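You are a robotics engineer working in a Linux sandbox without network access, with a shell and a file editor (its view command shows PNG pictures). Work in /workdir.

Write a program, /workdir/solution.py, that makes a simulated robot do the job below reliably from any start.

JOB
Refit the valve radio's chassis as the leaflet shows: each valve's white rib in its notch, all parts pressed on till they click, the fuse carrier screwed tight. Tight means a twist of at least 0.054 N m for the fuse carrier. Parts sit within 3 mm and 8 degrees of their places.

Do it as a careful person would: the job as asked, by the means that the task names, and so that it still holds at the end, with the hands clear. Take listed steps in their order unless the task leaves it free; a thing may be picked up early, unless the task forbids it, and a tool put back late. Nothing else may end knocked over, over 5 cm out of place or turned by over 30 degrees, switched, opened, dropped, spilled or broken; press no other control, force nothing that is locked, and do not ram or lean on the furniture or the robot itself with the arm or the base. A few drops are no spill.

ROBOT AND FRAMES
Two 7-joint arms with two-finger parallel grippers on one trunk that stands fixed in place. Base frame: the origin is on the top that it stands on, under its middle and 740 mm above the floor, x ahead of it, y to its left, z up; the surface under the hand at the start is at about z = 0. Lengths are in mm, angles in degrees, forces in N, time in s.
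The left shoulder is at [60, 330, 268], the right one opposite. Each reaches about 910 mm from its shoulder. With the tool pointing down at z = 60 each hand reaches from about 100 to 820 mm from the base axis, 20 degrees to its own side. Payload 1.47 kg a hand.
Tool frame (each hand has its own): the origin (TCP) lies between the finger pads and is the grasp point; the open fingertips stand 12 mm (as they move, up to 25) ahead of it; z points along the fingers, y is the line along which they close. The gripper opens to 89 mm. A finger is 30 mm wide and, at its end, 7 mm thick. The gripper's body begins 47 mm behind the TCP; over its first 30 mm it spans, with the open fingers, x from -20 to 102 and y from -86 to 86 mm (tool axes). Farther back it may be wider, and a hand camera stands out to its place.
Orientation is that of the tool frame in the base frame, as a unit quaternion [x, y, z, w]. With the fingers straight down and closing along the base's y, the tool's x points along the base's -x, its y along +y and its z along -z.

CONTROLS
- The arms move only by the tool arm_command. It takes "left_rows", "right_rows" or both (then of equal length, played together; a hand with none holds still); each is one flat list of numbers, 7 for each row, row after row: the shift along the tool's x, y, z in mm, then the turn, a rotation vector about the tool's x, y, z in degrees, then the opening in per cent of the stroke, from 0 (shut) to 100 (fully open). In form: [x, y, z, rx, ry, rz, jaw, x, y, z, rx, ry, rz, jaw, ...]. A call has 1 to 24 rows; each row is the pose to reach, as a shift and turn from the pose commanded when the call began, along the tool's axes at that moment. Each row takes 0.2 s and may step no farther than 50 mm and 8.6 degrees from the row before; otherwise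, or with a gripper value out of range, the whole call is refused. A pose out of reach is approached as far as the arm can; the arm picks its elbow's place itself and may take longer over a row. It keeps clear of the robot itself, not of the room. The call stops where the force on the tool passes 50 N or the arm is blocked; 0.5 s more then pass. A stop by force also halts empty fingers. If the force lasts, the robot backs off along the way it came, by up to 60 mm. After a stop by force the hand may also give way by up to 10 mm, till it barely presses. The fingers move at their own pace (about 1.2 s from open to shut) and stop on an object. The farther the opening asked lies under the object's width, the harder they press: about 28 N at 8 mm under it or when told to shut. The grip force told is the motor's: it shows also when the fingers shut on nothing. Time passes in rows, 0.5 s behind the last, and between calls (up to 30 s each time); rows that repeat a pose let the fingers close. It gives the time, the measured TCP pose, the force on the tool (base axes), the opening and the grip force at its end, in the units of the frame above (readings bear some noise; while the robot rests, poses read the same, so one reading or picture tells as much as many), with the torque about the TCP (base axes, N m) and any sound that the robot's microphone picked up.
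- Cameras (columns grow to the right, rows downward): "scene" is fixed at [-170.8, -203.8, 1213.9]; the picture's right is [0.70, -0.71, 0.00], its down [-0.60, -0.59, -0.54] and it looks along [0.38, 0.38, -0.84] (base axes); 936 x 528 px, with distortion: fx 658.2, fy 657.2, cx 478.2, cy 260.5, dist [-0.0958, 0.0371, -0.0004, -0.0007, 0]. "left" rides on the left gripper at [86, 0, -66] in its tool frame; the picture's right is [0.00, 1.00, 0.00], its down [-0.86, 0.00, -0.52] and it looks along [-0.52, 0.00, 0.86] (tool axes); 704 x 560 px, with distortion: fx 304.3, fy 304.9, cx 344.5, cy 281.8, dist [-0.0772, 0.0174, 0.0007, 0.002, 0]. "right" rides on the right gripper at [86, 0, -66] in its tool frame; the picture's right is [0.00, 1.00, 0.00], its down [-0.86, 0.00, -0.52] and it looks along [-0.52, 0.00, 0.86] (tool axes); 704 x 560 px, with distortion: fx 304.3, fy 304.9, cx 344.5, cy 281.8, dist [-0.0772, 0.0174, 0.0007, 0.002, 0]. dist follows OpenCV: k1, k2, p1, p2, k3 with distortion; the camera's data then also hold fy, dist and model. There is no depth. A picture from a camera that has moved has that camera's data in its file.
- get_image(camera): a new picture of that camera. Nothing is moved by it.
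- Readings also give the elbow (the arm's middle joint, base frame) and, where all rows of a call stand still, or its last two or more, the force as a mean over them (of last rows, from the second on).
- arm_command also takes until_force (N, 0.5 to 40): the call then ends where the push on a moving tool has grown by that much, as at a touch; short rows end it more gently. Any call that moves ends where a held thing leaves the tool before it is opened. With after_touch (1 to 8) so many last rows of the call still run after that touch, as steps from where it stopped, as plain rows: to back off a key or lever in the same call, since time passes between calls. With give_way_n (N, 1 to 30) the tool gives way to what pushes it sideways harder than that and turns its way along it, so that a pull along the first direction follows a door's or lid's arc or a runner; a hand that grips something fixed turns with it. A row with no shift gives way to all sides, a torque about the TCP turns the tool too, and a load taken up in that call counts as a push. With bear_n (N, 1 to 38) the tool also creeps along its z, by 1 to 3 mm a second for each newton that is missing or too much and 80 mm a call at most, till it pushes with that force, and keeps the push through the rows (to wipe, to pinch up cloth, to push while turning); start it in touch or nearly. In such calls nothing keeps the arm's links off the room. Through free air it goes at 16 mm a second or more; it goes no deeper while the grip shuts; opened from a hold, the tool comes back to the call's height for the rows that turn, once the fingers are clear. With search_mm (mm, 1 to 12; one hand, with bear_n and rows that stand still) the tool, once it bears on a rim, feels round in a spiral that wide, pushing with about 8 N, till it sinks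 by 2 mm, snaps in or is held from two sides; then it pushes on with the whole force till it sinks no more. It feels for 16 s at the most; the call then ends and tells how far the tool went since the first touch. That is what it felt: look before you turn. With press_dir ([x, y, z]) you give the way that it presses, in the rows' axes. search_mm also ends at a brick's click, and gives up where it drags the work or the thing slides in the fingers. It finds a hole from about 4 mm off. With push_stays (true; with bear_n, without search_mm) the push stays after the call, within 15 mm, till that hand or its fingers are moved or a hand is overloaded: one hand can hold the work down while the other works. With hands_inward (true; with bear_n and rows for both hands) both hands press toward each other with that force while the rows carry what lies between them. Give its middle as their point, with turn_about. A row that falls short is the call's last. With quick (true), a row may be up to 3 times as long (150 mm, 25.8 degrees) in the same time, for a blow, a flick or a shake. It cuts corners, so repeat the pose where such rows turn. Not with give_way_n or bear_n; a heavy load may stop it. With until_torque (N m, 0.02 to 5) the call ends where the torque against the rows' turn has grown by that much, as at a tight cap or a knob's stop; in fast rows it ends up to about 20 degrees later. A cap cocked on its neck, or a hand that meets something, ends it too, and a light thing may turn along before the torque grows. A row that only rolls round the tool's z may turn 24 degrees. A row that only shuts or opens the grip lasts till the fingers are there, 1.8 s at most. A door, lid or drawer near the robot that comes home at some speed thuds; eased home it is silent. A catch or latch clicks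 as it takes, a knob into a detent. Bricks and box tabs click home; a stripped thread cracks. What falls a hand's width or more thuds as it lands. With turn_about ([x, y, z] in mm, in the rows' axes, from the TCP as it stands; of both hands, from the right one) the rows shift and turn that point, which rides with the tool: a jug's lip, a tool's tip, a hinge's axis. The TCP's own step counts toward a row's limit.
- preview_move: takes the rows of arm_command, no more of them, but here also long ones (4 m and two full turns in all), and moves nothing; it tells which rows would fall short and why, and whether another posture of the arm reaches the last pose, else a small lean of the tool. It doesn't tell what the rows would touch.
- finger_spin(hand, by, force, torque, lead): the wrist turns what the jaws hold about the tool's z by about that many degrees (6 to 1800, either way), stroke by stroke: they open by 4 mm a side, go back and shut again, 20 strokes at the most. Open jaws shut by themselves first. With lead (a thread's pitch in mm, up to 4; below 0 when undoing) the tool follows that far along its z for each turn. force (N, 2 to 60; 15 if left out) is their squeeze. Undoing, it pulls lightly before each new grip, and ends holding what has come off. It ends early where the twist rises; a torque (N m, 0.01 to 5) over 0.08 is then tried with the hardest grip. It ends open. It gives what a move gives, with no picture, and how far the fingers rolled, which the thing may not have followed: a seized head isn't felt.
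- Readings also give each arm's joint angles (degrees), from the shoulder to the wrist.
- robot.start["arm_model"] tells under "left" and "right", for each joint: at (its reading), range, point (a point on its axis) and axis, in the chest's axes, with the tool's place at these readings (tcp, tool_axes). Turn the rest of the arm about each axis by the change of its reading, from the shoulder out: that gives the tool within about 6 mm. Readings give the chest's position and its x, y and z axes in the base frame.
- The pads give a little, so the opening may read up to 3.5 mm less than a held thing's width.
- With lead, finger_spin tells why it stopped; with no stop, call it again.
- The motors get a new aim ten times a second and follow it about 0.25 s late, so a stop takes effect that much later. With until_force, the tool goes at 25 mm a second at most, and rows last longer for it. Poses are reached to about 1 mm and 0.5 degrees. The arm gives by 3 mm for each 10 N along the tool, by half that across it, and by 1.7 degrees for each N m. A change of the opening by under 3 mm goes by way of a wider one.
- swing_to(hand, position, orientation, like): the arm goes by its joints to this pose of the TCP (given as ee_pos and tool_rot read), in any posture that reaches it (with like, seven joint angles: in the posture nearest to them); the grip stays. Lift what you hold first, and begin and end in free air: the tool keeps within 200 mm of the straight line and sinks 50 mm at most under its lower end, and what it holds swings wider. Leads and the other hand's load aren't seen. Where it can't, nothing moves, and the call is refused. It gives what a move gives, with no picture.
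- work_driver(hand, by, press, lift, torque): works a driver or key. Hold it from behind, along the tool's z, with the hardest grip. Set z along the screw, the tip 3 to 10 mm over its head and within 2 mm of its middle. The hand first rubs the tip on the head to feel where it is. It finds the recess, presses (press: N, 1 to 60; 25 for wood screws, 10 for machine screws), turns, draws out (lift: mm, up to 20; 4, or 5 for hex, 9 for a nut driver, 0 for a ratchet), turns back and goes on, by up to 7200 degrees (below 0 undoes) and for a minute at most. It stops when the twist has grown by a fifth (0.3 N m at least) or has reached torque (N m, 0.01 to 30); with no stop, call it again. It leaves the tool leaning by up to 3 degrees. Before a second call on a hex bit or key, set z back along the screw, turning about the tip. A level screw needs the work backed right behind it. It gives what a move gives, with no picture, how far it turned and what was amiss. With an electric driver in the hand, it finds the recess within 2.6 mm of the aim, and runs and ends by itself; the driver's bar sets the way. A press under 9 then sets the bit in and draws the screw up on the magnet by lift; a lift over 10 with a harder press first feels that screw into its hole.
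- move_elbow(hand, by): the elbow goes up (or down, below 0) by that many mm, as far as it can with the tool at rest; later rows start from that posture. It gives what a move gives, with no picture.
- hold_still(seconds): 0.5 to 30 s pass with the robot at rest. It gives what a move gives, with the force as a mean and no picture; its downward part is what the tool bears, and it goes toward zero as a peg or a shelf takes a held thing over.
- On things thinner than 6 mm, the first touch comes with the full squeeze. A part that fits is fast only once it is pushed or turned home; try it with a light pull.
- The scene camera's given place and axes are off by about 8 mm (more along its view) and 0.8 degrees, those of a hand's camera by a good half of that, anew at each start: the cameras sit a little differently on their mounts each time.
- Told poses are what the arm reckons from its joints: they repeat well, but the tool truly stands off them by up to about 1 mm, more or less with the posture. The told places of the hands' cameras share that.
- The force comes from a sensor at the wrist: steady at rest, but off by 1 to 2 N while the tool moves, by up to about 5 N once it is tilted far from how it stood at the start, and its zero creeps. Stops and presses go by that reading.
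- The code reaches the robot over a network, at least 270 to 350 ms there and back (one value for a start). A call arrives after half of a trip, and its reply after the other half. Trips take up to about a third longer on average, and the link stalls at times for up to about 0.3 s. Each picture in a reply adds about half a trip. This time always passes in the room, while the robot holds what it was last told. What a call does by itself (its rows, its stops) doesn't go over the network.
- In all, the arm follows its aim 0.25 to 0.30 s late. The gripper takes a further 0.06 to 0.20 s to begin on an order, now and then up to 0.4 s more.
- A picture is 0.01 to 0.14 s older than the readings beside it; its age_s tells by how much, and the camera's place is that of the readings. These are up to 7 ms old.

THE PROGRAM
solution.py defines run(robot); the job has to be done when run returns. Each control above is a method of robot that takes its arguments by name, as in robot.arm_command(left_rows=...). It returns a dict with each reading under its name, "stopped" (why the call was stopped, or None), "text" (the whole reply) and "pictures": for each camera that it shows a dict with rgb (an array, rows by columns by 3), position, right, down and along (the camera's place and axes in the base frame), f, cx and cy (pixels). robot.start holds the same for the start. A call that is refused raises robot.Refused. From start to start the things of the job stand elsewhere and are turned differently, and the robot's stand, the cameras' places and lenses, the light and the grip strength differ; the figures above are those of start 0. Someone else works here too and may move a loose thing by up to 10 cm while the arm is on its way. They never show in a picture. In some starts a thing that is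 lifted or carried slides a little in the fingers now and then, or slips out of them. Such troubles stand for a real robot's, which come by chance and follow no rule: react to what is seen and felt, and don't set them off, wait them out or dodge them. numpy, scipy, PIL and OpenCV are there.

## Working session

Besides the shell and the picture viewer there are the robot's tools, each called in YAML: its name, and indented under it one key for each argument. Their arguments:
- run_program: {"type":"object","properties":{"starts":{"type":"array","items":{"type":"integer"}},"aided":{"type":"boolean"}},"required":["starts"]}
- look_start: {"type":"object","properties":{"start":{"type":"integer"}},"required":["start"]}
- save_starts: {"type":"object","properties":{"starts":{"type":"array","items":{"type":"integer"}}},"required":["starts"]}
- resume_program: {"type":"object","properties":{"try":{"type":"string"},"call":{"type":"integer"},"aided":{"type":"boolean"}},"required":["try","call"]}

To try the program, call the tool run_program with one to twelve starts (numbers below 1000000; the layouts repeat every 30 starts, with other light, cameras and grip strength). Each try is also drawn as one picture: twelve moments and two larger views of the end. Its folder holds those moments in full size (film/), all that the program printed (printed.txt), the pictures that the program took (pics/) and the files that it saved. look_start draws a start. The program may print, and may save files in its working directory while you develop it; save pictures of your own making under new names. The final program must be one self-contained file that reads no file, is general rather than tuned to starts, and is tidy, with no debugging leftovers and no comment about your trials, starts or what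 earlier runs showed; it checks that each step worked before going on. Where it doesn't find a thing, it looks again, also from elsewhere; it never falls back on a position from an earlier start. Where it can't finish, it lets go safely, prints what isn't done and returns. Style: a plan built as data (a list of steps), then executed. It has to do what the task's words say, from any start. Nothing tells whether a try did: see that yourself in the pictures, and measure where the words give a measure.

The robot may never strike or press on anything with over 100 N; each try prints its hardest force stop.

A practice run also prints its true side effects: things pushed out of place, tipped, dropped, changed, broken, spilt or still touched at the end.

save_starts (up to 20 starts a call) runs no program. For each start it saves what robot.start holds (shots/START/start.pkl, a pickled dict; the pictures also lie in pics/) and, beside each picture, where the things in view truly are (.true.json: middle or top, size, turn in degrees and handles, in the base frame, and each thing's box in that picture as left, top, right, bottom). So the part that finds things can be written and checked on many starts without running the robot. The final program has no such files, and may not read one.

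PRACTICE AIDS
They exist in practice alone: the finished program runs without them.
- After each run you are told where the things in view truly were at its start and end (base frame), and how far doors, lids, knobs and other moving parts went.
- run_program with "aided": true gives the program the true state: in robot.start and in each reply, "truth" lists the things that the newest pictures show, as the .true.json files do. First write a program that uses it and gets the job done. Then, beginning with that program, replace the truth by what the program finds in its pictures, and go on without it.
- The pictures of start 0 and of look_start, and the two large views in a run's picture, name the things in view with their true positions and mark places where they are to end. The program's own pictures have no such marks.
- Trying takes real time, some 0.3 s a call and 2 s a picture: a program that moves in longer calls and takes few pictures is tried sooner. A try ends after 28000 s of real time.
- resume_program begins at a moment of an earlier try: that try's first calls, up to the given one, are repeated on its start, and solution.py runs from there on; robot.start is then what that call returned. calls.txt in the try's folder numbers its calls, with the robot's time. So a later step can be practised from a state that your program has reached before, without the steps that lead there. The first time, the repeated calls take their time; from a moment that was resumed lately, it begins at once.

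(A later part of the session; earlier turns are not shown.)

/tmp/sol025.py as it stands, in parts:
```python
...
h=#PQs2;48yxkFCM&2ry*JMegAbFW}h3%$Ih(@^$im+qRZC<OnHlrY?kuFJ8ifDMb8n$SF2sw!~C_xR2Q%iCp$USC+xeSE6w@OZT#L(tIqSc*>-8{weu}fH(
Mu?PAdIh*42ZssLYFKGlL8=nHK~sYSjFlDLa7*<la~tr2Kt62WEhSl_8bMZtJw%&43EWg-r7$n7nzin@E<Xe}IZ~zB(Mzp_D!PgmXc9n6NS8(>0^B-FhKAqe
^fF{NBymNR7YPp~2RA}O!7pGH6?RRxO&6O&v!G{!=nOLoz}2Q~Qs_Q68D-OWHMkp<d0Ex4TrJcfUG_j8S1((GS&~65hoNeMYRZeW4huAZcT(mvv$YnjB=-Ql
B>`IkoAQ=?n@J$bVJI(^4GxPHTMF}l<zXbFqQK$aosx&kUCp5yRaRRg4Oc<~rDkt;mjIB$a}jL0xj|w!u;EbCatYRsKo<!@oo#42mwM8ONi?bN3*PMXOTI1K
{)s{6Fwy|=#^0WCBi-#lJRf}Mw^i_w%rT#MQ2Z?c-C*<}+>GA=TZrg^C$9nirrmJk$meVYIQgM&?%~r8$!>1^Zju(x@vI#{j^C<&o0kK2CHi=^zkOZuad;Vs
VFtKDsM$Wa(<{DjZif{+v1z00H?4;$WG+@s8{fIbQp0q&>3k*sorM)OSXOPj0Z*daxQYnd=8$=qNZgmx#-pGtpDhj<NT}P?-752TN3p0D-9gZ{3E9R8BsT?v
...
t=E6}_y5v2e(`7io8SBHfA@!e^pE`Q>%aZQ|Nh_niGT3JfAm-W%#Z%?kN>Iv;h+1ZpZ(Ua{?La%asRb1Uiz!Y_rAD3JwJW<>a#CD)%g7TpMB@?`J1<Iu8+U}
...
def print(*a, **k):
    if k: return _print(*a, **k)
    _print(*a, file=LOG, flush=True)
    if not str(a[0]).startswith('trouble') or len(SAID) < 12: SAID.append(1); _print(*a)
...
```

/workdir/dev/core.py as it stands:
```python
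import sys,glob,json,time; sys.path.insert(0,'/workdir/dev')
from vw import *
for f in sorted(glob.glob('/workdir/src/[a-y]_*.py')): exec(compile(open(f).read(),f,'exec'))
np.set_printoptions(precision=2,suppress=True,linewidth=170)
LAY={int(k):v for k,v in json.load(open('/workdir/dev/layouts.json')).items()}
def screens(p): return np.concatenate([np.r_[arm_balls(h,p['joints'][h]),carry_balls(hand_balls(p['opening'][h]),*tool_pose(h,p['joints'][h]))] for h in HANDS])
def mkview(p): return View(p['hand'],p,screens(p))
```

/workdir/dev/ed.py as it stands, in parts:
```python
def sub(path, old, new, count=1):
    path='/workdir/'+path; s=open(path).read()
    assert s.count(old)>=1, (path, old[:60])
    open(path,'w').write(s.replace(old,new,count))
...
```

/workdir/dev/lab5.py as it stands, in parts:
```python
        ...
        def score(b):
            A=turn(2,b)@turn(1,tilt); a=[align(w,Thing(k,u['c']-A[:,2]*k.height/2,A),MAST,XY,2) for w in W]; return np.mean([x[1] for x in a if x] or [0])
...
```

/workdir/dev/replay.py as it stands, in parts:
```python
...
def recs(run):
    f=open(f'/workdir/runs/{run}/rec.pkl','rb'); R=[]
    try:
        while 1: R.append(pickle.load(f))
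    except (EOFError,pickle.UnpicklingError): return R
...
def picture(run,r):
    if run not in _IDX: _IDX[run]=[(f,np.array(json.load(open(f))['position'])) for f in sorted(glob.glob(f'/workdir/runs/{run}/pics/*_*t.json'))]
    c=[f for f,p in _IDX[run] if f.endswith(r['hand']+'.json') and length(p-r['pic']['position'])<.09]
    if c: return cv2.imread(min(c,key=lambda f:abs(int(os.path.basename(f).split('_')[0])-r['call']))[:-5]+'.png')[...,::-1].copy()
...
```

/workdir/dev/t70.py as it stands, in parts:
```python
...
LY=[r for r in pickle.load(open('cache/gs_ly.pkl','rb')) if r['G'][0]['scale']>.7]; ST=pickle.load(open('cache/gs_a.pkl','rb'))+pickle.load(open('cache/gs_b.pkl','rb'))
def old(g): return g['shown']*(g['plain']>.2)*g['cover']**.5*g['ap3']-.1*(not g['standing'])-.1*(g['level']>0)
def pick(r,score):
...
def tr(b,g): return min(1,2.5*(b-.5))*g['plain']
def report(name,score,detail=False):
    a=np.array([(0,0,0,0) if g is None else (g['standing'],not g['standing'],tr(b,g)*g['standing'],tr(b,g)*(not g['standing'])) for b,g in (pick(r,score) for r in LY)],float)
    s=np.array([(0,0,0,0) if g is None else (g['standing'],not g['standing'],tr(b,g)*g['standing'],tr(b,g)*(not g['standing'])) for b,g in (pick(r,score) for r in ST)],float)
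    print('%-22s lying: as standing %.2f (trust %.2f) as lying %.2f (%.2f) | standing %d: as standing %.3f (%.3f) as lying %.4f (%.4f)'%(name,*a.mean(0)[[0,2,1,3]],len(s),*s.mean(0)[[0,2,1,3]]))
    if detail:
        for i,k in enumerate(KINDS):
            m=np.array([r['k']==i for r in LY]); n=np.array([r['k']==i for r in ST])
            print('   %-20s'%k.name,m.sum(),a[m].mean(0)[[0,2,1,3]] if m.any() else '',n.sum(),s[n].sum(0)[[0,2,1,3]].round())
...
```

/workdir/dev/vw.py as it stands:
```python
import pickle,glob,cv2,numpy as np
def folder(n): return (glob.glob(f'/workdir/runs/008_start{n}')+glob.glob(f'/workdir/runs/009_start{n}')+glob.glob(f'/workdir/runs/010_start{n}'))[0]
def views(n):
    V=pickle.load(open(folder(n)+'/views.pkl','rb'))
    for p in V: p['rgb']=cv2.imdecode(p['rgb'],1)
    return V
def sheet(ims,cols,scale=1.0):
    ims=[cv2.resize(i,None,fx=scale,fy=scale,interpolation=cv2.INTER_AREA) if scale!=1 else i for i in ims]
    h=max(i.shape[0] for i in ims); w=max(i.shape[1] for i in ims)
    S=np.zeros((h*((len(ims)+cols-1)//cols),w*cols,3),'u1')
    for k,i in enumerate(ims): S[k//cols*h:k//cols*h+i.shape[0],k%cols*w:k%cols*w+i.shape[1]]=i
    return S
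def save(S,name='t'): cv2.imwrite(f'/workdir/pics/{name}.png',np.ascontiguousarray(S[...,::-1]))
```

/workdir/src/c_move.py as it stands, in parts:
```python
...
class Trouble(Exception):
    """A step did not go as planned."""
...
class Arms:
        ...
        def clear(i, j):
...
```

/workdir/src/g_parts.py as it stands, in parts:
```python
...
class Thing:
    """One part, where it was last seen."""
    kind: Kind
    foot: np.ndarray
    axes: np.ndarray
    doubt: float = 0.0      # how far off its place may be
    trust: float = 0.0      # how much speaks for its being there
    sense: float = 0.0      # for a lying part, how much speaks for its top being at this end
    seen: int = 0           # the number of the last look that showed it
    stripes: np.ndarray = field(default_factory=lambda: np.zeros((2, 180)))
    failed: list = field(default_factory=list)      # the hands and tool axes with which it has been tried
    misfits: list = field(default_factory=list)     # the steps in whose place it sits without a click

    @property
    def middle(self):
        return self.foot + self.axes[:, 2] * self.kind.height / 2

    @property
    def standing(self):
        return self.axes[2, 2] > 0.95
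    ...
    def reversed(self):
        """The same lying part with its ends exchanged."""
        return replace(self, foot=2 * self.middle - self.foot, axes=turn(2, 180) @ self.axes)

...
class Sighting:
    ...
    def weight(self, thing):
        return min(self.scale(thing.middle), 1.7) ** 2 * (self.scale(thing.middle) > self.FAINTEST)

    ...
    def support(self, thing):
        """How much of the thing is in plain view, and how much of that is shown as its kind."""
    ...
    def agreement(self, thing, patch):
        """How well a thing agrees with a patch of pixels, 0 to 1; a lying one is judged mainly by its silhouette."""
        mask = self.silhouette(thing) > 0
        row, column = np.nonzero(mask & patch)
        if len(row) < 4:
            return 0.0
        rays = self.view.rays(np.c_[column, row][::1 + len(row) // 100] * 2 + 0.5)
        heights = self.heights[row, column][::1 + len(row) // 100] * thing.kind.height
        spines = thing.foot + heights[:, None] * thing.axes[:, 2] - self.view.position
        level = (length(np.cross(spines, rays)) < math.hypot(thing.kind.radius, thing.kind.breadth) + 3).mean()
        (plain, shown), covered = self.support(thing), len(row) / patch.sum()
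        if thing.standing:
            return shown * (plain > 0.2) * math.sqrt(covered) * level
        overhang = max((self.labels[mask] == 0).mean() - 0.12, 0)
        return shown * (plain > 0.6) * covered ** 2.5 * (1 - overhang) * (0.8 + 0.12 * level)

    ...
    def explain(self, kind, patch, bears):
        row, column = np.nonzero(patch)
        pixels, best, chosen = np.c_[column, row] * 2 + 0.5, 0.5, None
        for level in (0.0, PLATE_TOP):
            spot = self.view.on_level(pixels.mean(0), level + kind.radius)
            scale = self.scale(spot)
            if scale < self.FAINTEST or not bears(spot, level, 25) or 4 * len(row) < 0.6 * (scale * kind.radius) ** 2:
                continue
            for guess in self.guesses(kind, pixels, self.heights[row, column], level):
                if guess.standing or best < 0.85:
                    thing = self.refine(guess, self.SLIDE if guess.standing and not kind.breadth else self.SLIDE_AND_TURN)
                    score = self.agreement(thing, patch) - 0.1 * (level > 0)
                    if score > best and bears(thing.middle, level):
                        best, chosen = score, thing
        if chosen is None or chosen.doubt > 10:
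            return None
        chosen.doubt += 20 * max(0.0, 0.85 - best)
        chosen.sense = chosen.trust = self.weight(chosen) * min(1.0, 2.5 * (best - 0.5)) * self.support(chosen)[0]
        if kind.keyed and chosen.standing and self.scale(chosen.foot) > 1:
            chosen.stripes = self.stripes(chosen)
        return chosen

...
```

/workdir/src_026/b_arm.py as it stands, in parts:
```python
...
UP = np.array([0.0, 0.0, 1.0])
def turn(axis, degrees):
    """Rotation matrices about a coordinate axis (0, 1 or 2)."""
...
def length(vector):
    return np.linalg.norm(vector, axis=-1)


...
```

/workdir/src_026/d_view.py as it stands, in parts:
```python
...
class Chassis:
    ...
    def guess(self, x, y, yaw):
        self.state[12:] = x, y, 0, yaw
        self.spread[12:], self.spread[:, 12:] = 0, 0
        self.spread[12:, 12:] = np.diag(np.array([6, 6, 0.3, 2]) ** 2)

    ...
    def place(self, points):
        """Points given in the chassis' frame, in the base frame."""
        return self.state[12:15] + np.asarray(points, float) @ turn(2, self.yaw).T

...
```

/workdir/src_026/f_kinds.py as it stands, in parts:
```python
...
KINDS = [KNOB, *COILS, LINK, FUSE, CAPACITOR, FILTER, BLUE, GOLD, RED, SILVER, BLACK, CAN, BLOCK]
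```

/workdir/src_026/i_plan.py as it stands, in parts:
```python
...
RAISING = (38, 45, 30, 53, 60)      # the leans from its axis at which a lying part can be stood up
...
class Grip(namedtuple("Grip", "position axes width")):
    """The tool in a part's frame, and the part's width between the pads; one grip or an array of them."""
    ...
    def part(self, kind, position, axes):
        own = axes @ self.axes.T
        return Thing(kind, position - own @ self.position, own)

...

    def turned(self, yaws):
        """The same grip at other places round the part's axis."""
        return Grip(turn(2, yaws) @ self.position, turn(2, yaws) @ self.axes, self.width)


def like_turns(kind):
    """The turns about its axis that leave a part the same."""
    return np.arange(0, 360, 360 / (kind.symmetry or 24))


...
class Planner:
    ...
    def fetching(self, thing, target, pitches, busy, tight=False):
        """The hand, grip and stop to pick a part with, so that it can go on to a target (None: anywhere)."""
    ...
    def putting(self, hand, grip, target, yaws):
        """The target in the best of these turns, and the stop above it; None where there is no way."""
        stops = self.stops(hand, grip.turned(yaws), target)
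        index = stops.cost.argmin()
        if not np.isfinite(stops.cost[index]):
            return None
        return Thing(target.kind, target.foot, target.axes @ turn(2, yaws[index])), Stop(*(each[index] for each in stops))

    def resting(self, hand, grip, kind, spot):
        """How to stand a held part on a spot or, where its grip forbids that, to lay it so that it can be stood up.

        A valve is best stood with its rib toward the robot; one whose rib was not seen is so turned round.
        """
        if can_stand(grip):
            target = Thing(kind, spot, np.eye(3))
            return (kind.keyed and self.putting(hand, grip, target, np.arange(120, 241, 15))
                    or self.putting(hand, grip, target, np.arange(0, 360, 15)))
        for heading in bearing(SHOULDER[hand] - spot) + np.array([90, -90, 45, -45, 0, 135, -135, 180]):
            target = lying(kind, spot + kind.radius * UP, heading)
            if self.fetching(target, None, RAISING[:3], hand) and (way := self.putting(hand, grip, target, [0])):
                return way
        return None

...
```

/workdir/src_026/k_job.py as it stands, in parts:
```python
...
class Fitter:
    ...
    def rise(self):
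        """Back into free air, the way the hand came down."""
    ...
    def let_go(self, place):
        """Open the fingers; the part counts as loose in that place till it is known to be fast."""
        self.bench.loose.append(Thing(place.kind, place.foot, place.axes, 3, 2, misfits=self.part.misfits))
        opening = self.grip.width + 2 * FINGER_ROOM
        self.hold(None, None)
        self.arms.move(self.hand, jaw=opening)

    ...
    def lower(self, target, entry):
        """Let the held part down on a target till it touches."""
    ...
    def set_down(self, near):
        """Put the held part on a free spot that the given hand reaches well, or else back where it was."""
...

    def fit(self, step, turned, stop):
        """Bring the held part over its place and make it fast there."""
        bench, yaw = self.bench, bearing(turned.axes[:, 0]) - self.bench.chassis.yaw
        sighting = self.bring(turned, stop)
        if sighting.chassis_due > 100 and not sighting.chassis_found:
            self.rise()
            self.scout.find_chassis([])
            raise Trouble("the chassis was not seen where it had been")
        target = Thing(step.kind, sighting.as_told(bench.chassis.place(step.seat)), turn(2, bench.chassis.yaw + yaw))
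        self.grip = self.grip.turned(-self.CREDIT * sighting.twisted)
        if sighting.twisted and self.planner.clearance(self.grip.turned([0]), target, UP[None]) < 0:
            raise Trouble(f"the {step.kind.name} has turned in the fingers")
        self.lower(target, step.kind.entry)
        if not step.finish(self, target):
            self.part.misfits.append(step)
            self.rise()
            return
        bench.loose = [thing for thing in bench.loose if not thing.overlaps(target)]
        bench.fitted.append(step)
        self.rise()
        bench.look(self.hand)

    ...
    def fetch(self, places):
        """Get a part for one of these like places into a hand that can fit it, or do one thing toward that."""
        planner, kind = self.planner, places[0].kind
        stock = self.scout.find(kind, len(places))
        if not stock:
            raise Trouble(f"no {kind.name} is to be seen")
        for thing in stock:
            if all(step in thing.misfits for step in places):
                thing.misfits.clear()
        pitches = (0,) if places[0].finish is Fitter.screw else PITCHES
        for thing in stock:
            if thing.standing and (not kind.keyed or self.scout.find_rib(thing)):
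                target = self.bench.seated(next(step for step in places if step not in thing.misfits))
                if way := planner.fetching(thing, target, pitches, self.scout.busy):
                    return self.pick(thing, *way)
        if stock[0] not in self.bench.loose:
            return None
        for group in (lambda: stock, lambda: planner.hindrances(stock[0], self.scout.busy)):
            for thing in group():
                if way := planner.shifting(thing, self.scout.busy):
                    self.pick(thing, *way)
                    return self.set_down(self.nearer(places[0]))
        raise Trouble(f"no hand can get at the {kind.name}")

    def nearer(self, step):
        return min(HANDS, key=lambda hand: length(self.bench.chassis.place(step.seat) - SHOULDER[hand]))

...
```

```bash
cd /workdir/dev; export OMP_NUM_THREADS=1; python3 t68.py "fuse carrier" 4 | cut -c1-170; python3 t68.py "square filter can" 2 | cut -c1-170;  python3 t68.py "white voltage link" 3 | cut -c1-170
```

```text
023  246 sc 0.9 own 0.86 big 0.86 | L   6  1 sh1.00 co0.98 ap0.94/1.00 sp0.16| L-165  7 sh0.89 co0.92 ap0.75/0.98 sp0.22| L  -8  1 sh0.98 co0.99 ap0.96/1.00 sp0.13|
023  335 sc 0.7 own 0.85 big 0.85 | L-162  9 sh1.00 co0.95 ap0.91/1.00 sp0.08| L   9  2 sh1.00 co0.97 ap0.85/1.00 sp0.09| L-141 12 sh0.98 co0.87 ap0.97/1.00 sp0.12|
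023  178 sc 1.4 own 0.89 big 0.89 | L  -2  2 sh1.00 co0.99 ap1.00/1.00 sp0.04| L 175  8 sh1.00 co0.95 ap0.76/1.00 sp0.04| L  -2  2 sh1.00 co0.99 ap1.00/1.00 sp0.04|
023  301 sc 1.1 own 0.92 big 0.92 | L 155  2 sh0.95 co0.77 ap0.51/0.84 sp0.21| L  -1  1 sh1.00 co0.97 ap0.90/1.00 sp0.03| L  -1  1 sh1.00 co0.97 ap0.90/1.00 sp0.03|
023  397 sc 1.2 own 0.51 big 0.51 | L -74  9 sh0.79 co0.99 ap0.98/1.00 sp0.26| L 103  8 sh0.93 co0.99 ap0.88/1.00 sp0.25| L   6  1 sh0.97 co0.99 ap1.00/1.00 sp0.12|
022  186 sc 0.8 own 0.83 big 0.83 | L 115  7 sh0.96 co0.88 ap0.82/1.00 sp0.23| L -77  9 sh0.84 co0.85 ap1.00/1.00 sp0.24| L -23  3 sh0.93 co0.94 ap0.98/1.00 sp0.17|
023  176 sc 1.3 own 0.93 big 0.93 | L  -2  0 sh1.00 co0.98 ap0.99/1.00 sp0.06| L 164  3 sh0.95 co0.87 ap0.53/0.87 sp0.20| L  -2  0 sh1.00 co0.98 ap0.99/1.00 sp0.06|
023  259 sc 1.2 own 0.94 big 0.94 | L 167  3 sh0.96 co0.87 ap0.52/0.89 sp0.18| L  -3  0 sh1.00 co0.98 ap0.99/1.00 sp0.05| L  -2  0 sh1.00 co0.98 ap0.95/1.00 sp0.05|
023  284 sc 0.9 own 0.90 big 0.90 | L 173  4 sh1.00 co0.89 ap0.94/1.00 sp0.15| L  -0  0 sh1.00 co0.97 ap0.72/1.00 sp0.07| L 167  4 sh0.98 co0.89 ap0.92/1.00 sp0.16|
023  308 sc 1.3 own 0.87 big 0.87 | L 167  2 sh0.93 co0.82 ap0.49/0.87 sp0.24| L  -4  0 sh1.00 co0.96 ap0.81/0.99 sp0.11| L  -1  0 sh1.00 co0.95 ap0.82/0.99 sp0.10|
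023  173 sc 1.1 own 0.87 big 0.87 | L  -0  0 sh1.00 co0.94 ap0.90/1.00 sp0.09| L 176 10 sh1.00 co0.79 ap0.85/0.97 sp0.10| L   0  0 sh1.00 co0.93 ap0.91/1.00 sp0.10|
023  257 sc 1.3 own 0.04 big 0.02 | L  -3 10 sh0.00 co1.00 ap1.00/1.00 sp0.62| L-174 16 sh0.06 co1.00 ap1.00/1.00 sp0.90| L -44  6 sh0.00 co1.00 ap1.00/1.00 sp0.61|
023  311 sc 0.7 own 0.75 big 0.75 | L   6  4 sh0.82 co0.89 ap0.69/1.00 sp0.28| L 176  5 sh1.00 co0.89 ap0.68/0.90 sp0.13| L   9  2 sh0.93 co0.94 ap0.72/1.00 sp0.21|
023  364 sc 1.0 own 0.38 big 0.38 | L 151  1 sh0.84 co0.97 ap0.57/1.00 sp0.24| L -24  6 sh0.79 co0.98 ap0.89/0.98 sp0.32| L 136  6 sh0.78 co1.00 ap1.00/1.00 sp0.46|
023  508 sc 1.1 own 0.93 big 0.93 | L  -1  1 sh1.00 co0.98 ap0.91/0.97 sp0.13| L 162  2 sh0.89 co0.82 ap0.43/0.76 sp0.26| L  -1  1 sh1.00 co0.98 ap0.91/0.97 sp0.13|
022  270 sc 1.2 own 0.71 big 0.71 | L   1  1 sh0.88 co1.00 ap0.83/0.98 sp0.28| L-179  1 sh0.88 co1.00 ap0.44/0.62 sp0.28| L   1  1 sh0.88 co1.00 ap0.83/0.98 sp0.28|
022  306 sc 1.0 own 0.89 big 0.89 | L  -1  2 sh1.00 co1.00 ap0.74/0.88 sp0.08| L 179  2 sh1.00 co1.00 ap0.43/0.67 sp0.08| L  -1  2 sh1.00 co1.00 ap0.73/0.90 sp0.08|
022  345 sc 1.3 own 0.57 big 0.56 | L   4  2 sh0.85 co1.00 ap0.84/0.96 sp0.29| L-176  2 sh0.85 co1.00 ap0.51/0.68 sp0.29| L   4  2 sh0.85 co1.00 ap0.84/0.96 sp0.29|
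022  412 sc 1.2 own 0.80 big 0.80 | L  -1  1 sh1.00 co1.00 ap0.88/0.95 sp0.14| L 179  1 sh1.00 co1.00 ap0.42/0.66 sp0.14| L   0  1 sh1.00 co1.00 ap0.88/0.95 sp0.13|
023  159 sc 0.9 own 0.85 big 0.85 | L 175  1 sh1.00 co1.00 ap0.64/0.78 sp0.13| L  -5  1 sh1.00 co1.00 ap0.63/0.80 sp0.13| L -46  3 sh0.95 co0.71 ap0.84/0.94 sp0.21|
023  214 sc 1.0 own 0.85 big 0.85 | L   2  2 sh1.00 co1.00 ap0.52/0.69 sp0.11| L-178  2 sh1.00 co1.00 ap0.63/0.76 sp0.11| L  88 14 sh0.79 co0.75 ap0.38/0.67 sp0.34|
023  272 sc 0.8 own 0.87 big 0.87 | L 153  3 sh0.98 co0.98 ap0.60/0.81 sp0.16| L -27  3 sh0.98 co0.98 ap0.63/0.77 sp0.16| L-118  9 sh0.93 co0.86 ap0.80/0.94 sp0.22|
023  284 sc 1.0 own 0.86 big 0.86 | L-179  1 sh1.00 co1.00 ap0.59/0.77 sp0.12| L   1  1 sh1.00 co1.00 ap0.50/0.67 sp0.12| L-143  2 sh0.93 co0.81 ap0.71/0.89 sp0.23|
023  302 sc 1.1 own 0.81 big 0.81 | L 159  4 sh0.96 co0.99 ap0.53/0.71 sp0.17| L -21  4 sh0.96 co0.99 ap0.65/0.74 sp0.17| L-101 12 sh0.80 co0.73 ap0.53/0.92 sp0.34|
023  333 sc 2.2 own 0.25 big 0.25 | L -12 14 sh0.39 co1.00 ap0.51/0.85 sp0.38| L 168 14 sh0.39 co1.00 ap0.99/0.99 sp0.38| L 171 15 sh0.36 co1.00 ap0.99/0.99 sp0.41|
023  754 sc 2.4 own 0.91 big 0.91 | L  52  1 sh0.98 co0.90 ap0.79/0.87 sp0.15| L-128  1 sh0.98 co0.90 ap0.63/0.83 sp0.15| L  68 10 sh0.86 co0.82 ap0.91/0.99 sp0.27|
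023  249 sc 1.3 own 0.71 big 0.71 | L-180  4 sh0.80 co0.91 ap0.82/1.00 sp0.27| L   0  4 sh0.80 co0.91 ap0.73/1.00 sp0.27| L 138  2 sh0.89 co0.97 ap0.95/1.00 sp0.24|
023  340 sc 1.1 own 0.82 big 0.82 | L -50  3 sh1.00 co0.93 ap1.00/1.00 sp0.12| L 130  3 sh1.00 co0.93 ap0.62/1.00 sp0.12| L -74  3 sh1.00 co0.97 ap1.00/1.00 sp0.11|
023   88 sc 1.3 own 0.98 big 0.98 | L  -2  1 sh1.00 co0.95 ap0.89/1.00 sp0.02| L 178  1 sh1.00 co0.95 ap0.64/0.95 sp0.02| L  -1  1 sh1.00 co0.96 ap0.86/1.00 sp0.03|
023  210 sc 1.3 own 0.93 big 0.93 | L  -1  1 sh1.00 co0.98 ap1.00/1.00 sp0.05| L 179  1 sh1.00 co0.98 ap0.80/1.00 sp0.05| L   3  1 sh1.00 co0.98 ap1.00/1.00 sp0.06|
023  269 sc 1.4 own 0.95 big 0.95 | L  89  0 sh1.00 co0.99 ap0.81/1.00 sp0.06| L -91  0 sh1.00 co0.99 ap0.86/1.00 sp0.06| L 180  0 sh1.00 co0.99 ap0.89/1.00 sp0.05|
023  340 sc 1.3 own 0.96 big 0.96 | L   0  0 sh1.00 co0.94 ap0.93/1.00 sp0.04| L-180  0 sh1.00 co0.94 ap0.69/0.98 sp0.04| L   5  0 sh1.00 co0.96 ap0.94/1.00 sp0.04|
```

```bash
cd /workdir/dev; cat > t71.py <<'EOF'
import t70
from t70 import *
def cur(g):
    if g['standing']: return g['shown']*(g['plain']>.2)*g['cover']**.5*g['ap3']-.1*(g['level']>0)
    return g['shown']*(g['plain']>.6)*g['cover']**2.5*(1-max(g['spill']-.12,0))*(.8+.12*g['ap3'])-.1*(g['level']>0)
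report('cur',cur,1)
p0=t70.pick
for lo in (.75,.8):
  for d in (.04,.07,.1,.14):
    def pick(r,score):
        b,g=p0(r,score)
        if g is not None and g['standing']:
            L=[h for h in r['G'] if not h['standing'] and score(h)>lo and h['cover']*(1-h['spill'])>g['cover']*(1-g['spill'])+d]
            if L: g=max(L,key=score); b=score(g)
        return b,g
    t70.pick=pick; report(str((lo,d)),cur,(lo,d)==(.8,.07))
EOF
python3 t71.py
```

```text
cur                    lying: as standing 0.13 (trust 0.11) as lying 0.85 (0.73) | standing 3879: as standing 0.580 (0.487) as lying 0.0134 (0.0072)
   brown knob           0  294 [162. 141.   0.   0.]
   purple coil          0  327 [91. 62. 11.  3.]
   yellow coil          1 [0. 0. 1. 1.] 81 [40. 37.  1.  1.]
   green coil           9 [0.   0.   0.67 0.52] 81 [67. 63.  1.  1.]
   white voltage link   23 [0.96 0.94 0.04 0.04] 381 [133. 102.   1.   1.]
   fuse carrier         55 [0.75 0.66 0.24 0.19] 294 [91. 78.  3.  1.]
   orange capacitor     59 [0.02 0.01 0.98 0.76] 234 [164. 143.  14.   9.]
   square filter can    21 [0.29 0.22 0.62 0.52] 339 [242. 218.   1.   1.]
   blue valve           66 [0.06 0.06 0.94 0.82] 150 [84. 70.  1.  1.]
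   gold valve           51 [0.02 0.02 0.96 0.89] 204 [136. 116.   3.   1.]
   red valve            136 [0.01 0.01 0.98 0.83] 314 [141.  90.   7.   4.]
   silver valve         61 [0.02 0.01 0.95 0.8 ] 172 [122. 100.   3.   2.]
   black valve          88 [0.02 0.01 0.97 0.85] 203 [159. 135.   0.   0.]
   screening can        70 [0.03 0.02 0.94 0.81] 622 [455. 389.   6.   3.]
   wooden block         0  183 [162. 142.   0.   0.]
(0.75, 0.04)           lying: as standing 0.06 (trust 0.05) as lying 0.92 (0.78) | standing 3879: as standing 0.564 (0.472) as lying 0.0291 (0.0195)
(0.75, 0.07)           lying: as standing 0.07 (trust 0.06) as lying 0.91 (0.78) | standing 3879: as standing 0.571 (0.479) as lying 0.0222 (0.0137)
(0.75, 0.1)            lying: as standing 0.08 (trust 0.06) as lying 0.90 (0.77) | standing 3879: as standing 0.575 (0.482) as lying 0.0186 (0.0110)
(0.75, 0.14)           lying: as standing 0.09 (trust 0.08) as lying 0.89 (0.76) | standing 3879: as standing 0.577 (0.484) as lying 0.0160 (0.0091)
(0.8, 0.04)            lying: as standing 0.08 (trust 0.07) as lying 0.90 (0.77) | standing 3879: as standing 0.569 (0.476) as lying 0.0242 (0.0164)
(0.8, 0.07)            lying: as standing 0.09 (trust 0.07) as lying 0.89 (0.77) | standing 3879: as standing 0.575 (0.482) as lying 0.0180 (0.0111)
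   brown knob           0  294 [162. 141.   0.   0.]
   purple coil          0  327 [91. 62. 11.  3.]
   yellow coil          1 [0. 0. 1. 1.] 81 [38. 35.  3.  2.]
   green coil           9 [0.   0.   0.67 0.52] 81 [60. 56.  8.  7.]
   white voltage link   23 [0.78 0.77 0.22 0.19] 381 [130.  99.   4.   3.]
   fuse carrier         55 [0.47 0.39 0.51 0.43] 294 [90. 77.  4.  2.]
   orange capacitor     59 [0.   0.   1.   0.77] 234 [163. 142.  15.  10.]
   square filter can    21 [0.24 0.17 0.67 0.56] 339 [242. 218.   1.   1.]
   blue valve           66 [0.   0.   1.   0.88] 150 [84. 70.  1.  1.]
   gold valve           51 [0.02 0.02 0.96 0.89] 204 [136. 116.   3.   1.]
   red valve            136 [0.   0.   0.99 0.85] 314 [141.  90.   7.   4.]
   silver valve         61 [0.02 0.01 0.95 0.8 ] 172 [120.  98.   5.   3.]
   black valve          88 [0.02 0.01 0.97 0.85] 203 [159. 135.   0.   0.]
   screening can        70 [0.03 0.02 0.94 0.81] 622 [453. 387.   8.   5.]
   wooden block         0  183 [162. 142.   0.   0.]
(0.8, 0.1)             lying: as standing 0.09 (trust 0.08) as lying 0.89 (0.76) | standing 3879: as standing 0.577 (0.484) as lying 0.0160 (0.0093)
(0.8, 0.14)            lying: as standing 0.10 (trust 0.09) as lying 0.88 (0.75) | standing 3879: as standing 0.578 (0.485) as lying 0.0147 (0.0082)
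```

```bash
cd /workdir/dev; cat > t72.py <<'EOF'
from t70 import *
from replay import recs,picture
from vw import sheet,save
def cur(g):
    if g['standing']: return g['shown']*(g['plain']>.2)*g['cover']**.5*g['ap3']-.1*(g['level']>0)
    return g['shown']*(g['plain']>.6)*g['cover']**2.5*(1-max(g['spill']-.12,0))*(.8+.12*g['ap3'])-.1*(g['level']>0)
ims=[]
for r in ST:
    b,g=pick(r,cur)
    if g and not g['standing'] and tr(b,g)>.55:
        s=max([h for h in r['G'] if h['standing']],key=cur,default=None)
        print(len(ims),r['run'],r['call'],KINDS[r['k']].name,'lv',g['level'],'%.2f'%b,s and ' '.join('%s %.2f'%(k,s[k]) for k in('shown','plain','cover','ap3','ap10','spill','level','scale')),'| ly ap3 %.2f'%g['ap3'])
        rec=[x for x in recs(r['run']) if x['call']==r['call']][0]; rgb=picture(r['run'],rec); p=r['px'].round().astype(int); h=70
        a=np.pad(rgb,((h,h),(h,h),(0,0)))[p[1]:p[1]+2*h,p[0]:p[0]+2*h].copy(); cv2.putText(a,str(len(ims)),(2,12),0,.4,(255,255,0)); ims.append(a)
save(sheet(ims,8))
EOF
python3 t72.py
```

```text
0 025_start240 17 orange capacitor lv 0.0 0.88 shown 1.00 plain 0.84 cover 1.00 ap3 0.74 ap10 1.00 spill 0.15 level 0.00 scale 0.70 | ly ap3 0.74
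1 025_start240 28 orange capacitor lv 0.0 0.79 shown 1.00 plain 0.77 cover 1.00 ap3 0.74 ap10 1.00 spill 0.09 level 0.00 scale 0.79 | ly ap3 0.73
2 025_start244 14 red valve lv 0.0 0.82 shown 1.00 plain 1.00 cover 0.99 ap3 0.78 ap10 1.00 spill 0.10 level 0.00 scale 0.73 | ly ap3 0.57
3 025_start244 52 orange capacitor lv 0.0 0.76 shown 1.00 plain 0.54 cover 1.00 ap3 0.57 ap10 0.95 spill 0.53 level 0.00 scale 1.20 | ly ap3 0.84
4 025_start244 77 orange capacitor lv 0.0 0.85 shown 0.95 plain 0.36 cover 1.00 ap3 0.58 ap10 0.72 spill 0.05 level 0.00 scale 0.60 | ly ap3 0.83
5 025_start244 82 orange capacitor lv 0.0 0.82 shown 1.00 plain 0.71 cover 1.00 ap3 0.69 ap10 1.00 spill 0.05 level 0.00 scale 1.85 | ly ap3 0.66
6 025_start244 93 orange capacitor lv 0.0 0.78 shown 0.73 plain 1.00 cover 1.00 ap3 0.42 ap10 0.74 spill 0.43 level 0.00 scale 0.60 | ly ap3 0.76
7 025_start244 159 orange capacitor lv 0.0 0.85 shown 1.00 plain 0.80 cover 1.00 ap3 0.73 ap10 1.00 spill 0.08 level 0.00 scale 0.98 | ly ap3 0.69
8 025_start244 232 white voltage link lv 0.0 0.78 None | ly ap3 1.00
9 025_start248 24 yellow coil lv 0.0 0.90 shown 1.00 plain 0.79 cover 1.00 ap3 0.80 ap10 0.93 spill 0.09 level 0.00 scale 0.66 | ly ap3 0.80
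10 025_start248 185 screening can lv 0.0 0.80 shown 1.00 plain 0.95 cover 0.44 ap3 0.59 ap10 0.95 spill 0.09 level 0.00 scale 2.19 | ly ap3 0.00
11 021_start95 14 screening can lv 0.0 0.84 shown 1.00 plain 0.70 cover 0.98 ap3 0.68 ap10 0.92 spill 0.16 level 0.00 scale 0.65 | ly ap3 0.84
12 021_start95 18 orange capacitor lv 0.0 0.82 shown 1.00 plain 1.00 cover 1.00 ap3 0.80 ap10 0.96 spill 0.22 level 0.00 scale 0.65 | ly ap3 0.71
13 021_start95 18 red valve lv 0.0 0.74 shown 1.00 plain 1.00 cover 1.00 ap3 0.68 ap10 1.00 spill 0.13 level 0.00 scale 0.71 | ly ap3 0.52
14 021_start95 24 red valve lv 0.0 0.83 shown 1.00 plain 1.00 cover 1.00 ap3 0.70 ap10 0.98 spill 0.10 level 0.00 scale 0.76 | ly ap3 0.51
15 021_start95 28 orange capacitor lv 0.0 0.89 shown 1.00 plain 1.00 cover 1.00 ap3 0.88 ap10 0.91 spill 0.15 level 0.00 scale 0.69 | ly ap3 0.80
16 021_start95 80 green coil lv 0.0 0.89 shown 0.88 plain 1.00 cover 1.00 ap3 0.99 ap10 1.00 spill 0.31 level 0.00 scale 0.81 | ly ap3 1.00
17 021_start95 251 gold valve lv 0.0 0.87 shown 1.00 plain 0.45 cover 1.00 ap3 0.79 ap10 1.00 spill 0.09 level 0.00 scale 0.72 | ly ap3 1.00
18 025_start250 13 red valve lv 0.0 0.80 shown 1.00 plain 0.79 cover 1.00 ap3 0.71 ap10 0.99 spill 0.10 level 0.00 scale 0.67 | ly ap3 0.59
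19 025_start250 28 red valve lv 0.0 0.75 shown 1.00 plain 1.00 cover 1.00 ap3 0.74 ap10 1.00 spill 0.09 level 0.00 scale 0.64 | ly ap3 0.52
20 025_start250 256 blue valve lv 0.0 0.79 shown 1.00 plain 1.00 cover 0.99 ap3 0.79 ap10 1.00 spill 0.07 level 0.00 scale 1.02 | ly ap3 0.52
21 025_start252 89 orange capacitor lv 0.0 0.91 shown 1.00 plain 0.50 cover 1.00 ap3 0.68 ap10 1.00 spill 0.10 level 0.00 scale 0.79 | ly ap3 0.88
22 025_start252 219 red valve lv 0.0 0.83 shown 1.00 plain 0.48 cover 1.00 ap3 0.52 ap10 1.00 spill 0.07 level 0.00 scale 0.70 | ly ap3 1.00
23 025_start255 20 gold valve lv 0.0 0.88 shown 1.00 plain 0.55 cover 1.00 ap3 0.87 ap10 1.00 spill 0.09 level 0.00 scale 0.67 | ly ap3 0.93
24 025_start255 76 orange capacitor lv 0.0 0.78 shown 0.71 plain 0.80 cover 1.00 ap3 0.85 ap10 0.98 spill 0.34 level 0.00 scale 1.60 | ly ap3 0.64
25 025_start255 103 purple coil lv 0.0 0.81 shown 1.00 plain 0.86 cover 0.97 ap3 0.80 ap10 1.00 spill 0.03 level 0.00 scale 0.83 | ly ap3 0.80
26 025_start255 175 orange capacitor lv 0.0 0.84 shown 0.62 plain 0.71 cover 1.00 ap3 0.88 ap10 0.99 spill 0.43 level 0.00 scale 1.15 | ly ap3 0.74
27 025_start255 308 silver valve lv 0.0 0.86 shown 1.00 plain 0.68 cover 1.00 ap3 0.78 ap10 0.99 spill 0.07 level 0.00 scale 0.82 | ly ap3 0.88
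28 025_start255 389 screening can lv 0.0 0.84 shown 1.00 plain 0.89 cover 1.00 ap3 0.82 ap10 1.00 spill 0.14 level 0.00 scale 0.84 | ly ap3 0.51
29 025_start264 291 screening can lv 0.0 0.90 shown 1.00 plain 0.59 cover 0.96 ap3 0.90 ap10 0.97 spill 0.06 level 0.00 scale 0.90 | ly ap3 0.90
30 025_start264 298 fuse carrier lv 0.0 0.73 shown 0.73 plain 1.00 cover 0.99 ap3 0.91 ap10 1.00 spill 0.38 level 0.00 scale 0.82 | ly ap3 0.98
31 021_start97 105 orange capacitor lv 0.0 0.77 shown 1.00 plain 0.86 cover 1.00 ap3 0.62 ap10 0.91 spill 0.10 level 0.00 scale 0.93 | ly ap3 0.68
32 021_start97 171 square filter can lv 0.0 0.90 shown 0.81 plain 0.64 cover 0.98 ap3 1.00 ap10 1.00 spill 0.24 level 0.00 scale 0.62 | ly ap3 1.00
```

```bash
cd /workdir/dev; cat > t73.py <<'EOF'
import t70
from t70 import *
for lv in (0,.5,1):
 for b in (0,1):
  for top in (.8,.84):
   for ps in (.5,.7):
    def cur(g):
        level=(1-lv)*g['ap3']+lv*g['ap10']; over=max(g['spill']-.12,0)
        if g['standing']: return g['shown']*(g['plain']>.2)*g['cover']**ps*level*(1-b*over)-.1*(g['level']>0)
        return g['shown']*(g['plain']>.6)*g['cover']**2.5*(1-over)*(top+.12*level)-.1*(g['level']>0)
    report(str((lv,b,top,ps)),cur)
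EOF
python3 t73.py | sed 's/standing/st/g'
```

```text
(0, 0, 0.8, 0.5)       lying: as st 0.13 (trust 0.11) as lying 0.85 (0.73) | st 3879: as st 0.580 (0.487) as lying 0.0134 (0.0072)
(0, 0, 0.8, 0.7)       lying: as st 0.11 (trust 0.09) as lying 0.87 (0.75) | st 3879: as st 0.579 (0.484) as lying 0.0139 (0.0074)
(0, 0, 0.84, 0.5)      lying: as st 0.10 (trust 0.09) as lying 0.88 (0.82) | st 3879: as st 0.574 (0.482) as lying 0.0201 (0.0124)
(0, 0, 0.84, 0.7)      lying: as st 0.09 (trust 0.07) as lying 0.90 (0.83) | st 3879: as st 0.573 (0.480) as lying 0.0201 (0.0124)
(0, 1, 0.8, 0.5)       lying: as st 0.11 (trust 0.09) as lying 0.87 (0.74) | st 3879: as st 0.547 (0.463) as lying 0.0255 (0.0139)
(0, 1, 0.8, 0.7)       lying: as st 0.09 (trust 0.08) as lying 0.89 (0.75) | st 3879: as st 0.546 (0.461) as lying 0.0260 (0.0141)
(0, 1, 0.84, 0.5)      lying: as st 0.09 (trust 0.07) as lying 0.90 (0.82) | st 3879: as st 0.538 (0.457) as lying 0.0345 (0.0219)
(0, 1, 0.84, 0.7)      lying: as st 0.07 (trust 0.06) as lying 0.91 (0.84) | st 3879: as st 0.537 (0.455) as lying 0.0345 (0.0219)
(0.5, 0, 0.8, 0.5)     lying: as st 0.13 (trust 0.11) as lying 0.85 (0.75) | st 3879: as st 0.588 (0.504) as lying 0.0088 (0.0046)
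(0.5, 0, 0.8, 0.7)     lying: as st 0.11 (trust 0.09) as lying 0.87 (0.76) | st 3879: as st 0.588 (0.502) as lying 0.0088 (0.0046)
(0.5, 0, 0.84, 0.5)    lying: as st 0.11 (trust 0.09) as lying 0.88 (0.82) | st 3879: as st 0.586 (0.503) as lying 0.0111 (0.0067)
(0.5, 0, 0.84, 0.7)    lying: as st 0.09 (trust 0.08) as lying 0.89 (0.84) | st 3879: as st 0.586 (0.501) as lying 0.0111 (0.0067)
(0.5, 1, 0.8, 0.5)     lying: as st 0.11 (trust 0.09) as lying 0.87 (0.76) | st 3879: as st 0.557 (0.481) as lying 0.0193 (0.0103)
(0.5, 1, 0.8, 0.7)     lying: as st 0.09 (trust 0.08) as lying 0.89 (0.77) | st 3879: as st 0.556 (0.479) as lying 0.0196 (0.0105)
(0.5, 1, 0.84, 0.5)    lying: as st 0.09 (trust 0.08) as lying 0.89 (0.83) | st 3879: as st 0.550 (0.477) as lying 0.0268 (0.0167)
(0.5, 1, 0.84, 0.7)    lying: as st 0.07 (trust 0.06) as lying 0.91 (0.85) | st 3879: as st 0.549 (0.475) as lying 0.0271 (0.0168)
(1, 0, 0.8, 0.5)       lying: as st 0.15 (trust 0.13) as lying 0.84 (0.75) | st 3879: as st 0.594 (0.514) as lying 0.0057 (0.0026)
(1, 0, 0.8, 0.7)       lying: as st 0.12 (trust 0.10) as lying 0.87 (0.78) | st 3879: as st 0.593 (0.512) as lying 0.0057 (0.0026)
(1, 0, 0.84, 0.5)      lying: as st 0.11 (trust 0.10) as lying 0.87 (0.83) | st 3879: as st 0.593 (0.513) as lying 0.0070 (0.0038)
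(1, 0, 0.84, 0.7)      lying: as st 0.09 (trust 0.08) as lying 0.89 (0.84) | st 3879: as st 0.592 (0.511) as lying 0.0072 (0.0040)
(1, 1, 0.8, 0.5)       lying: as st 0.11 (trust 0.10) as lying 0.87 (0.77) | st 3879: as st 0.564 (0.492) as lying 0.0150 (0.0079)
(1, 1, 0.8, 0.7)       lying: as st 0.09 (trust 0.08) as lying 0.89 (0.79) | st 3879: as st 0.563 (0.490) as lying 0.0150 (0.0079)
(1, 1, 0.84, 0.5)      lying: as st 0.09 (trust 0.08) as lying 0.89 (0.84) | st 3879: as st 0.558 (0.488) as lying 0.0214 (0.0131)
(1, 1, 0.84, 0.7)      lying: as st 0.07 (trust 0.06) as lying 0.91 (0.86) | st 3879: as st 0.557 (0.486) as lying 0.0217 (0.0132)
```

```bash
cd /workdir/dev; cat > t74.py <<'EOF'
from t70 import *
from replay import recs
RC={}
def known(r):
    if r['run'] not in RC: RC[r['run']]={x['call']:x for x in recs(r['run'])}
    R=RC[r['run']]; calls=sorted(R); i=calls.index(r['call']); k=KINDS[r['k']]; P=[]
    for c in calls[max(0,i-3):i+12]:
        P+=[f+A[:,2]*k.height/2 for kk,f,A,t,*_ in R[c]['loose'] if kk==r['k'] and t>2.5]
    P+=[np.array(t['centre'],float) for t in R[r['call']]['truth'] if k.name.endswith(t['name'].replace(' wave',''))]
    return np.array(P).reshape(-1,3)
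K=[known(r) for r in ST]
for lv,top in ((0,.8),(.5,.84),(1,.84)):
  for ps in (.5,.7):
    def cur(g):
        level=(1-lv)*g['ap3']+lv*g['ap10']; over=max(g['spill']-.12,0)
        if g['standing']: return g['shown']*(g['plain']>.2)*g['cover']**ps*level-.1*(g['level']>0)
        return g['shown']*(g['plain']>.6)*g['cover']**2.5*(1-over)*(top+.12*level)-.1*(g['level']>0)
    D=[]
    for r,P in zip(ST,K):
        b,g=pick(r,cur)
        if g and g['standing']: D.append((length((P-g['middle'])[:,:2]).min() if len(P) else 99,tr(b,g)*min(g['scale'],1.7)**2,g['doubt']+20*max(0,.85-b)))
    D=np.array(D); print(lv,ps,[('%d'%m.sum(),'%.0f'%D[m,1].sum()) for m in (D[:,0]<4,(D[:,0]>=4)&(D[:,0]<10),(D[:,0]>=10)&(D[:,0]<30),D[:,0]>=30)],'overconfident',((D[:,0]>2+2*D[:,2])&(D[:,0]<30)).sum())
EOF
python3 t74.py
```

```text
0 0.5 [('2034', '1946'), ('29', '12'), ('25', '8'), ('161', '68')] overconfident 23
0 0.7 [('2033', '1940'), ('29', '12'), ('25', '8'), ('159', '65')] overconfident 22
0.5 0.5 [('2050', '1995'), ('29', '15'), ('29', '9'), ('166', '71')] overconfident 24
0.5 0.7 [('2050', '1991'), ('29', '14'), ('29', '9'), ('165', '67')] overconfident 24
1 0.5 [('2063', '2021'), ('33', '18'), ('30', '10'), ('174', '76')] overconfident 32
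1 0.7 [('2063', '2017'), ('32', '17'), ('30', '10'), ('172', '72')] overconfident 31
```

```bash
cd /workdir; cat > /tmp/e1.py <<'EOF'
import sys; sys.path.insert(0,'/workdir/dev')
from ed import *
sub('src/g_parts.py','thing.kind.breadth) + 3).mean()','thing.kind.breadth) + 8).mean()')
sub('src/g_parts.py','(0.8 + 0.12 * level)','(0.83 + 0.12 * level)')
sub('src/g_parts.py','if guess.standing or best < 0.85:','if guess.standing or best < 0.95:')
sub('src/g_parts.py','''        chosen.sense = chosen.trust = self.weight(chosen) * min(1.0, 2.5 * (best - 0.5)) * self.support(chosen)[0]
''','''        chosen.trust = self.weight(chosen) * min(1.0, 2.5 * (best - 0.5)) * self.support(chosen)[0]
        chosen.sense = 0.0 if chosen.standing else chosen.trust
''')
sub('src/g_parts.py','''    sense: float = 0.0      # for a lying part, how much speaks for its top being at this end
''','''    sense: float = 0.0      # for a part that lies or has lain, how much speaks for this end being its top
''')
sub('src/g_parts.py','# the steps in whose place it sits without a click','# the steps in whose place it has not become fast')
sub('src/k_job.py','''        self.bench.loose.append(Thing(place.kind, place.foot, place.axes, 3, 2, misfits=self.part.misfits))
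''','''        self.bench.loose.append(Thing(place.kind, place.foot, place.axes, 3, 2, self.part.sense, misfits=self.part.misfits))
''')
sub('src/k_job.py','''        self.lower(target, step.kind.entry)
        if not step.finish(self, target):
            self.part.misfits.append(step)
            self.rise()
            return
''','''        self.part.misfits.append(step)      # till it proves to fit
        self.lower(target, step.kind.entry)
        if not step.finish(self, target):
            return self.rise()
''')
sub('src/k_job.py','''                thing.misfits.clear()
''','''                thing.misfits.clear()
                if thing.sense and thing.standing and not kind.keyed:
                    return self.turn_over(thing, self.nearer(places[0]))
''')
sub('src/k_job.py','''    def fit(self, step''','''    def turn_over(self, thing, near):
        """Lay down a part that seems to have been stood on its head; from now on its other end is the top."""
        way = self.planner.fetching(thing, None, RAISING, self.scout.busy)
        if not way:
            raise Trouble(f"the {thing.kind.name} cannot be turned over")
        self.pick(thing, *way)
        self.grip, thing.sense = self.grip.reversed(thing.kind), np.inf
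        self.set_down(near)

    def fit(self, step''')
sub('src/i_plan.py','''    def turned(self, yaws):''','''    def reversed(self, kind):
        """The same grip, with the part's ends exchanged."""
        return Grip(turn(0, 180) @ self.position + kind.height * UP, turn(0, 180) @ self.axes, self.width)

    def turned(self, yaws):''')
sub('src/i_plan.py','''(way := self.putting(hand, grip, target, [0])):''','''(way := self.putting(hand, grip, target, like_turns(kind))):''')
EOF
python3 /tmp/e1.py; cat dev/x_topple.py
```

```text
LY = []; SPY = []; LAID = []
_let_go = Fitter.let_go
def _let_go2(F, place):
    if not place.standing: LAID.append(place.axes)
    _let_go(F, place)
Fitter.let_go = _let_go2
_absorb = Bench.absorb
def _absorb2(b, sighting, seated):
    _absorb(b, sighting, seated)
    F = SPY and SPY[0]
    if not F: return
    for t in truths(F.robot):
        if 'chassis' in t['name']: continue
        k = [k for k in KINDS if k.name.endswith(t['name'].replace(' wave', ''))][0]; c = np.array(t['centre'], float)
        if t['tilt'] < 30:
            for u in LY[:]:
                if u.kind is k and not u.seen and length(u.middle - c) < 45: LY.remove(u); b.loose = [v for v in b.loose if v is not u]
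            continue
        if F.part and F.part.kind is k and length(F.held().middle - c) < 40: continue
        own = [u for u in LY if u.kind is k and length(u.middle - c) < 250]
        if own: u = min(own, key=lambda u: length(u.middle - c))
        else: u = Thing(k, c, LAID[-1] if LAID else turn(2, t['yaw'] - 90) @ turn(1, 90)); LY.append(u)
        A = u.axes if k is LINK else max((turn(2, t['yaw'] + s) @ turn(1, t['tilt'] if t['tilt'] > 150 else 90) for s in (90, -90)), key=lambda A: A[:, 2] @ u.axes[:, 2])
        u.axes, u.foot, u.trust, u.doubt, u.seen = A, c - A[:, 2] * k.height / 2, 4, 1, b.looks
    b.loose = [v for v in b.loose if v not in LY and not any(v.overlaps(u) or v.kind is u.kind and length(v.middle - u.middle) < 50 for u in LY)] + LY
    pickle.dump((F.robot.n, [(KINDS.index(u.kind), u.foot, u.axes, u.seen == b.looks) for u in LY], truths(F.robot) and F.robot.truth), LYF); LYF.flush()
Bench.absorb = _absorb2
LYF = open('lying.pkl', 'wb')
def topple(F, kind, rng, over):
    b, A, P, S = F.bench, F.arms, F.planner, F.scout
    stock = [t for t in b.stock(kind) if t.standing]
    if not stock: return
    way = P.fetching(stock[0], None, (0, 15), S.busy)
    if not way: return
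    F.pick(stock[0], *way); spots = P.spots(F.hand, F.hand)[:12]; spots = [spots[i] for i in rng.permutation(len(spots))]
    if over: spots = [b.chassis.place((rng.uniform(-140, 140), rng.uniform(-50, 40), 95)) for _ in range(4)] + spots
    for spot in spots:
        way = P.putting(F.hand, F.grip, Thing(kind, spot, np.eye(3)), rng.uniform(0, 360, 4))
        if way and S.go(F.hand, way[1].joints): break
    else: return
    F.bring(*way); p, R = F.grip.tool(way[0]); lean = rng.uniform(30, 55)
    R2 = max((R @ turn(1, s * lean) for s in (1, -1)), key=lambda R: R[2, 0])
    A.move(F.hand, axes=R2, step=20)
    if rng.random() < .5: b.look(F.hand, F.held())
    A.move(F.hand, np.r_[p[:2], max(p[2] + 8, 40)], step=5, until_force=4)
    h = F.held(); d = turn(2, bearing(h.axes[:, 2])) @ turn(1, 90); LY.append(Thing(kind, h.foot * (1, 1, 0) + 12 * UP, d, 1, 4))
    F.hold(None, None); A.move(F.hand, jaw=70, dwell=4); F.rise(); A.move(F.hand, axes=R, step=20); F.phase = 'lying'; b.look(F.hand)
    t = true_near(F.robot, kind, LY[-1].middle); log('TOPPLED', kind.name, 'over' if over else '', 'toward %.0f' % bearing(d[:, 2]), h.foot, t)
    if t and t['tilt'] < 30 and length(np.array(t['centre']) - h.foot) < 70: b.loose.remove(LY.pop())
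def stand(F, u):
    way = F.planner.shifting(u, F.scout.busy)
    if not way: log('NOGRIP', u.kind.name, u.middle); return
    try: F.pick(u, *way)
    finally:
        if F.part: LY.remove(u)
    F.set_down(F.hand); log('STOOD', u.kind.name, 'pitch %.0f' % np.degrees(np.arccos(-way[1].axes[2, 2])), true_near(F.robot, u.kind, F.arms.pose(F.hand)[0] * (1, 1, 0)))
def execute(F):
    SPY.append(F); b, S = F.bench, F.scout; rng = np.random.default_rng(int(abs(b.chassis.state[12]) * 1000))
    rest = [CAN, CAN, COILS[rng.integers(3)], COILS[rng.integers(3)], CAPACITOR, FILTER, FUSE, FUSE, LINK]
    order = [BLUE, GOLD, RED, SILVER, BLACK] + [rest[i] for i in rng.permutation(9)[:6]]
    for i in rng.permutation(len(order)):
        attempt(F, topple, F, order[i], rng, rng.random() < .2)
        if F.part: attempt(F, F.set_down, F.hand)
        if F.part: return
    for i in range(44):
        u = LY[i % len(LY)]; F.phase = 'lying'; d = rng.choice((200, 240, 300, 380))
        hand = S.visit([u.middle], lambda h, eye, axes, own: rng.uniform(.1, 1) * (b.clarity(eye, axes, u.middle[None], own)[0] > 0), (d - 20, d + 40))
        if hand: b.look(hand)
    for u in itertools.islice(itertools.chain(list(LY), (v for _ in 'a' for v in list(LY))), 16):
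        if abs(u.axes[2, 2]) < .5: attempt(F, stand, F, u)
        if F.part: attempt(F, F.set_down, F.hand)
        if F.part: return
    PLAN.clear()
```

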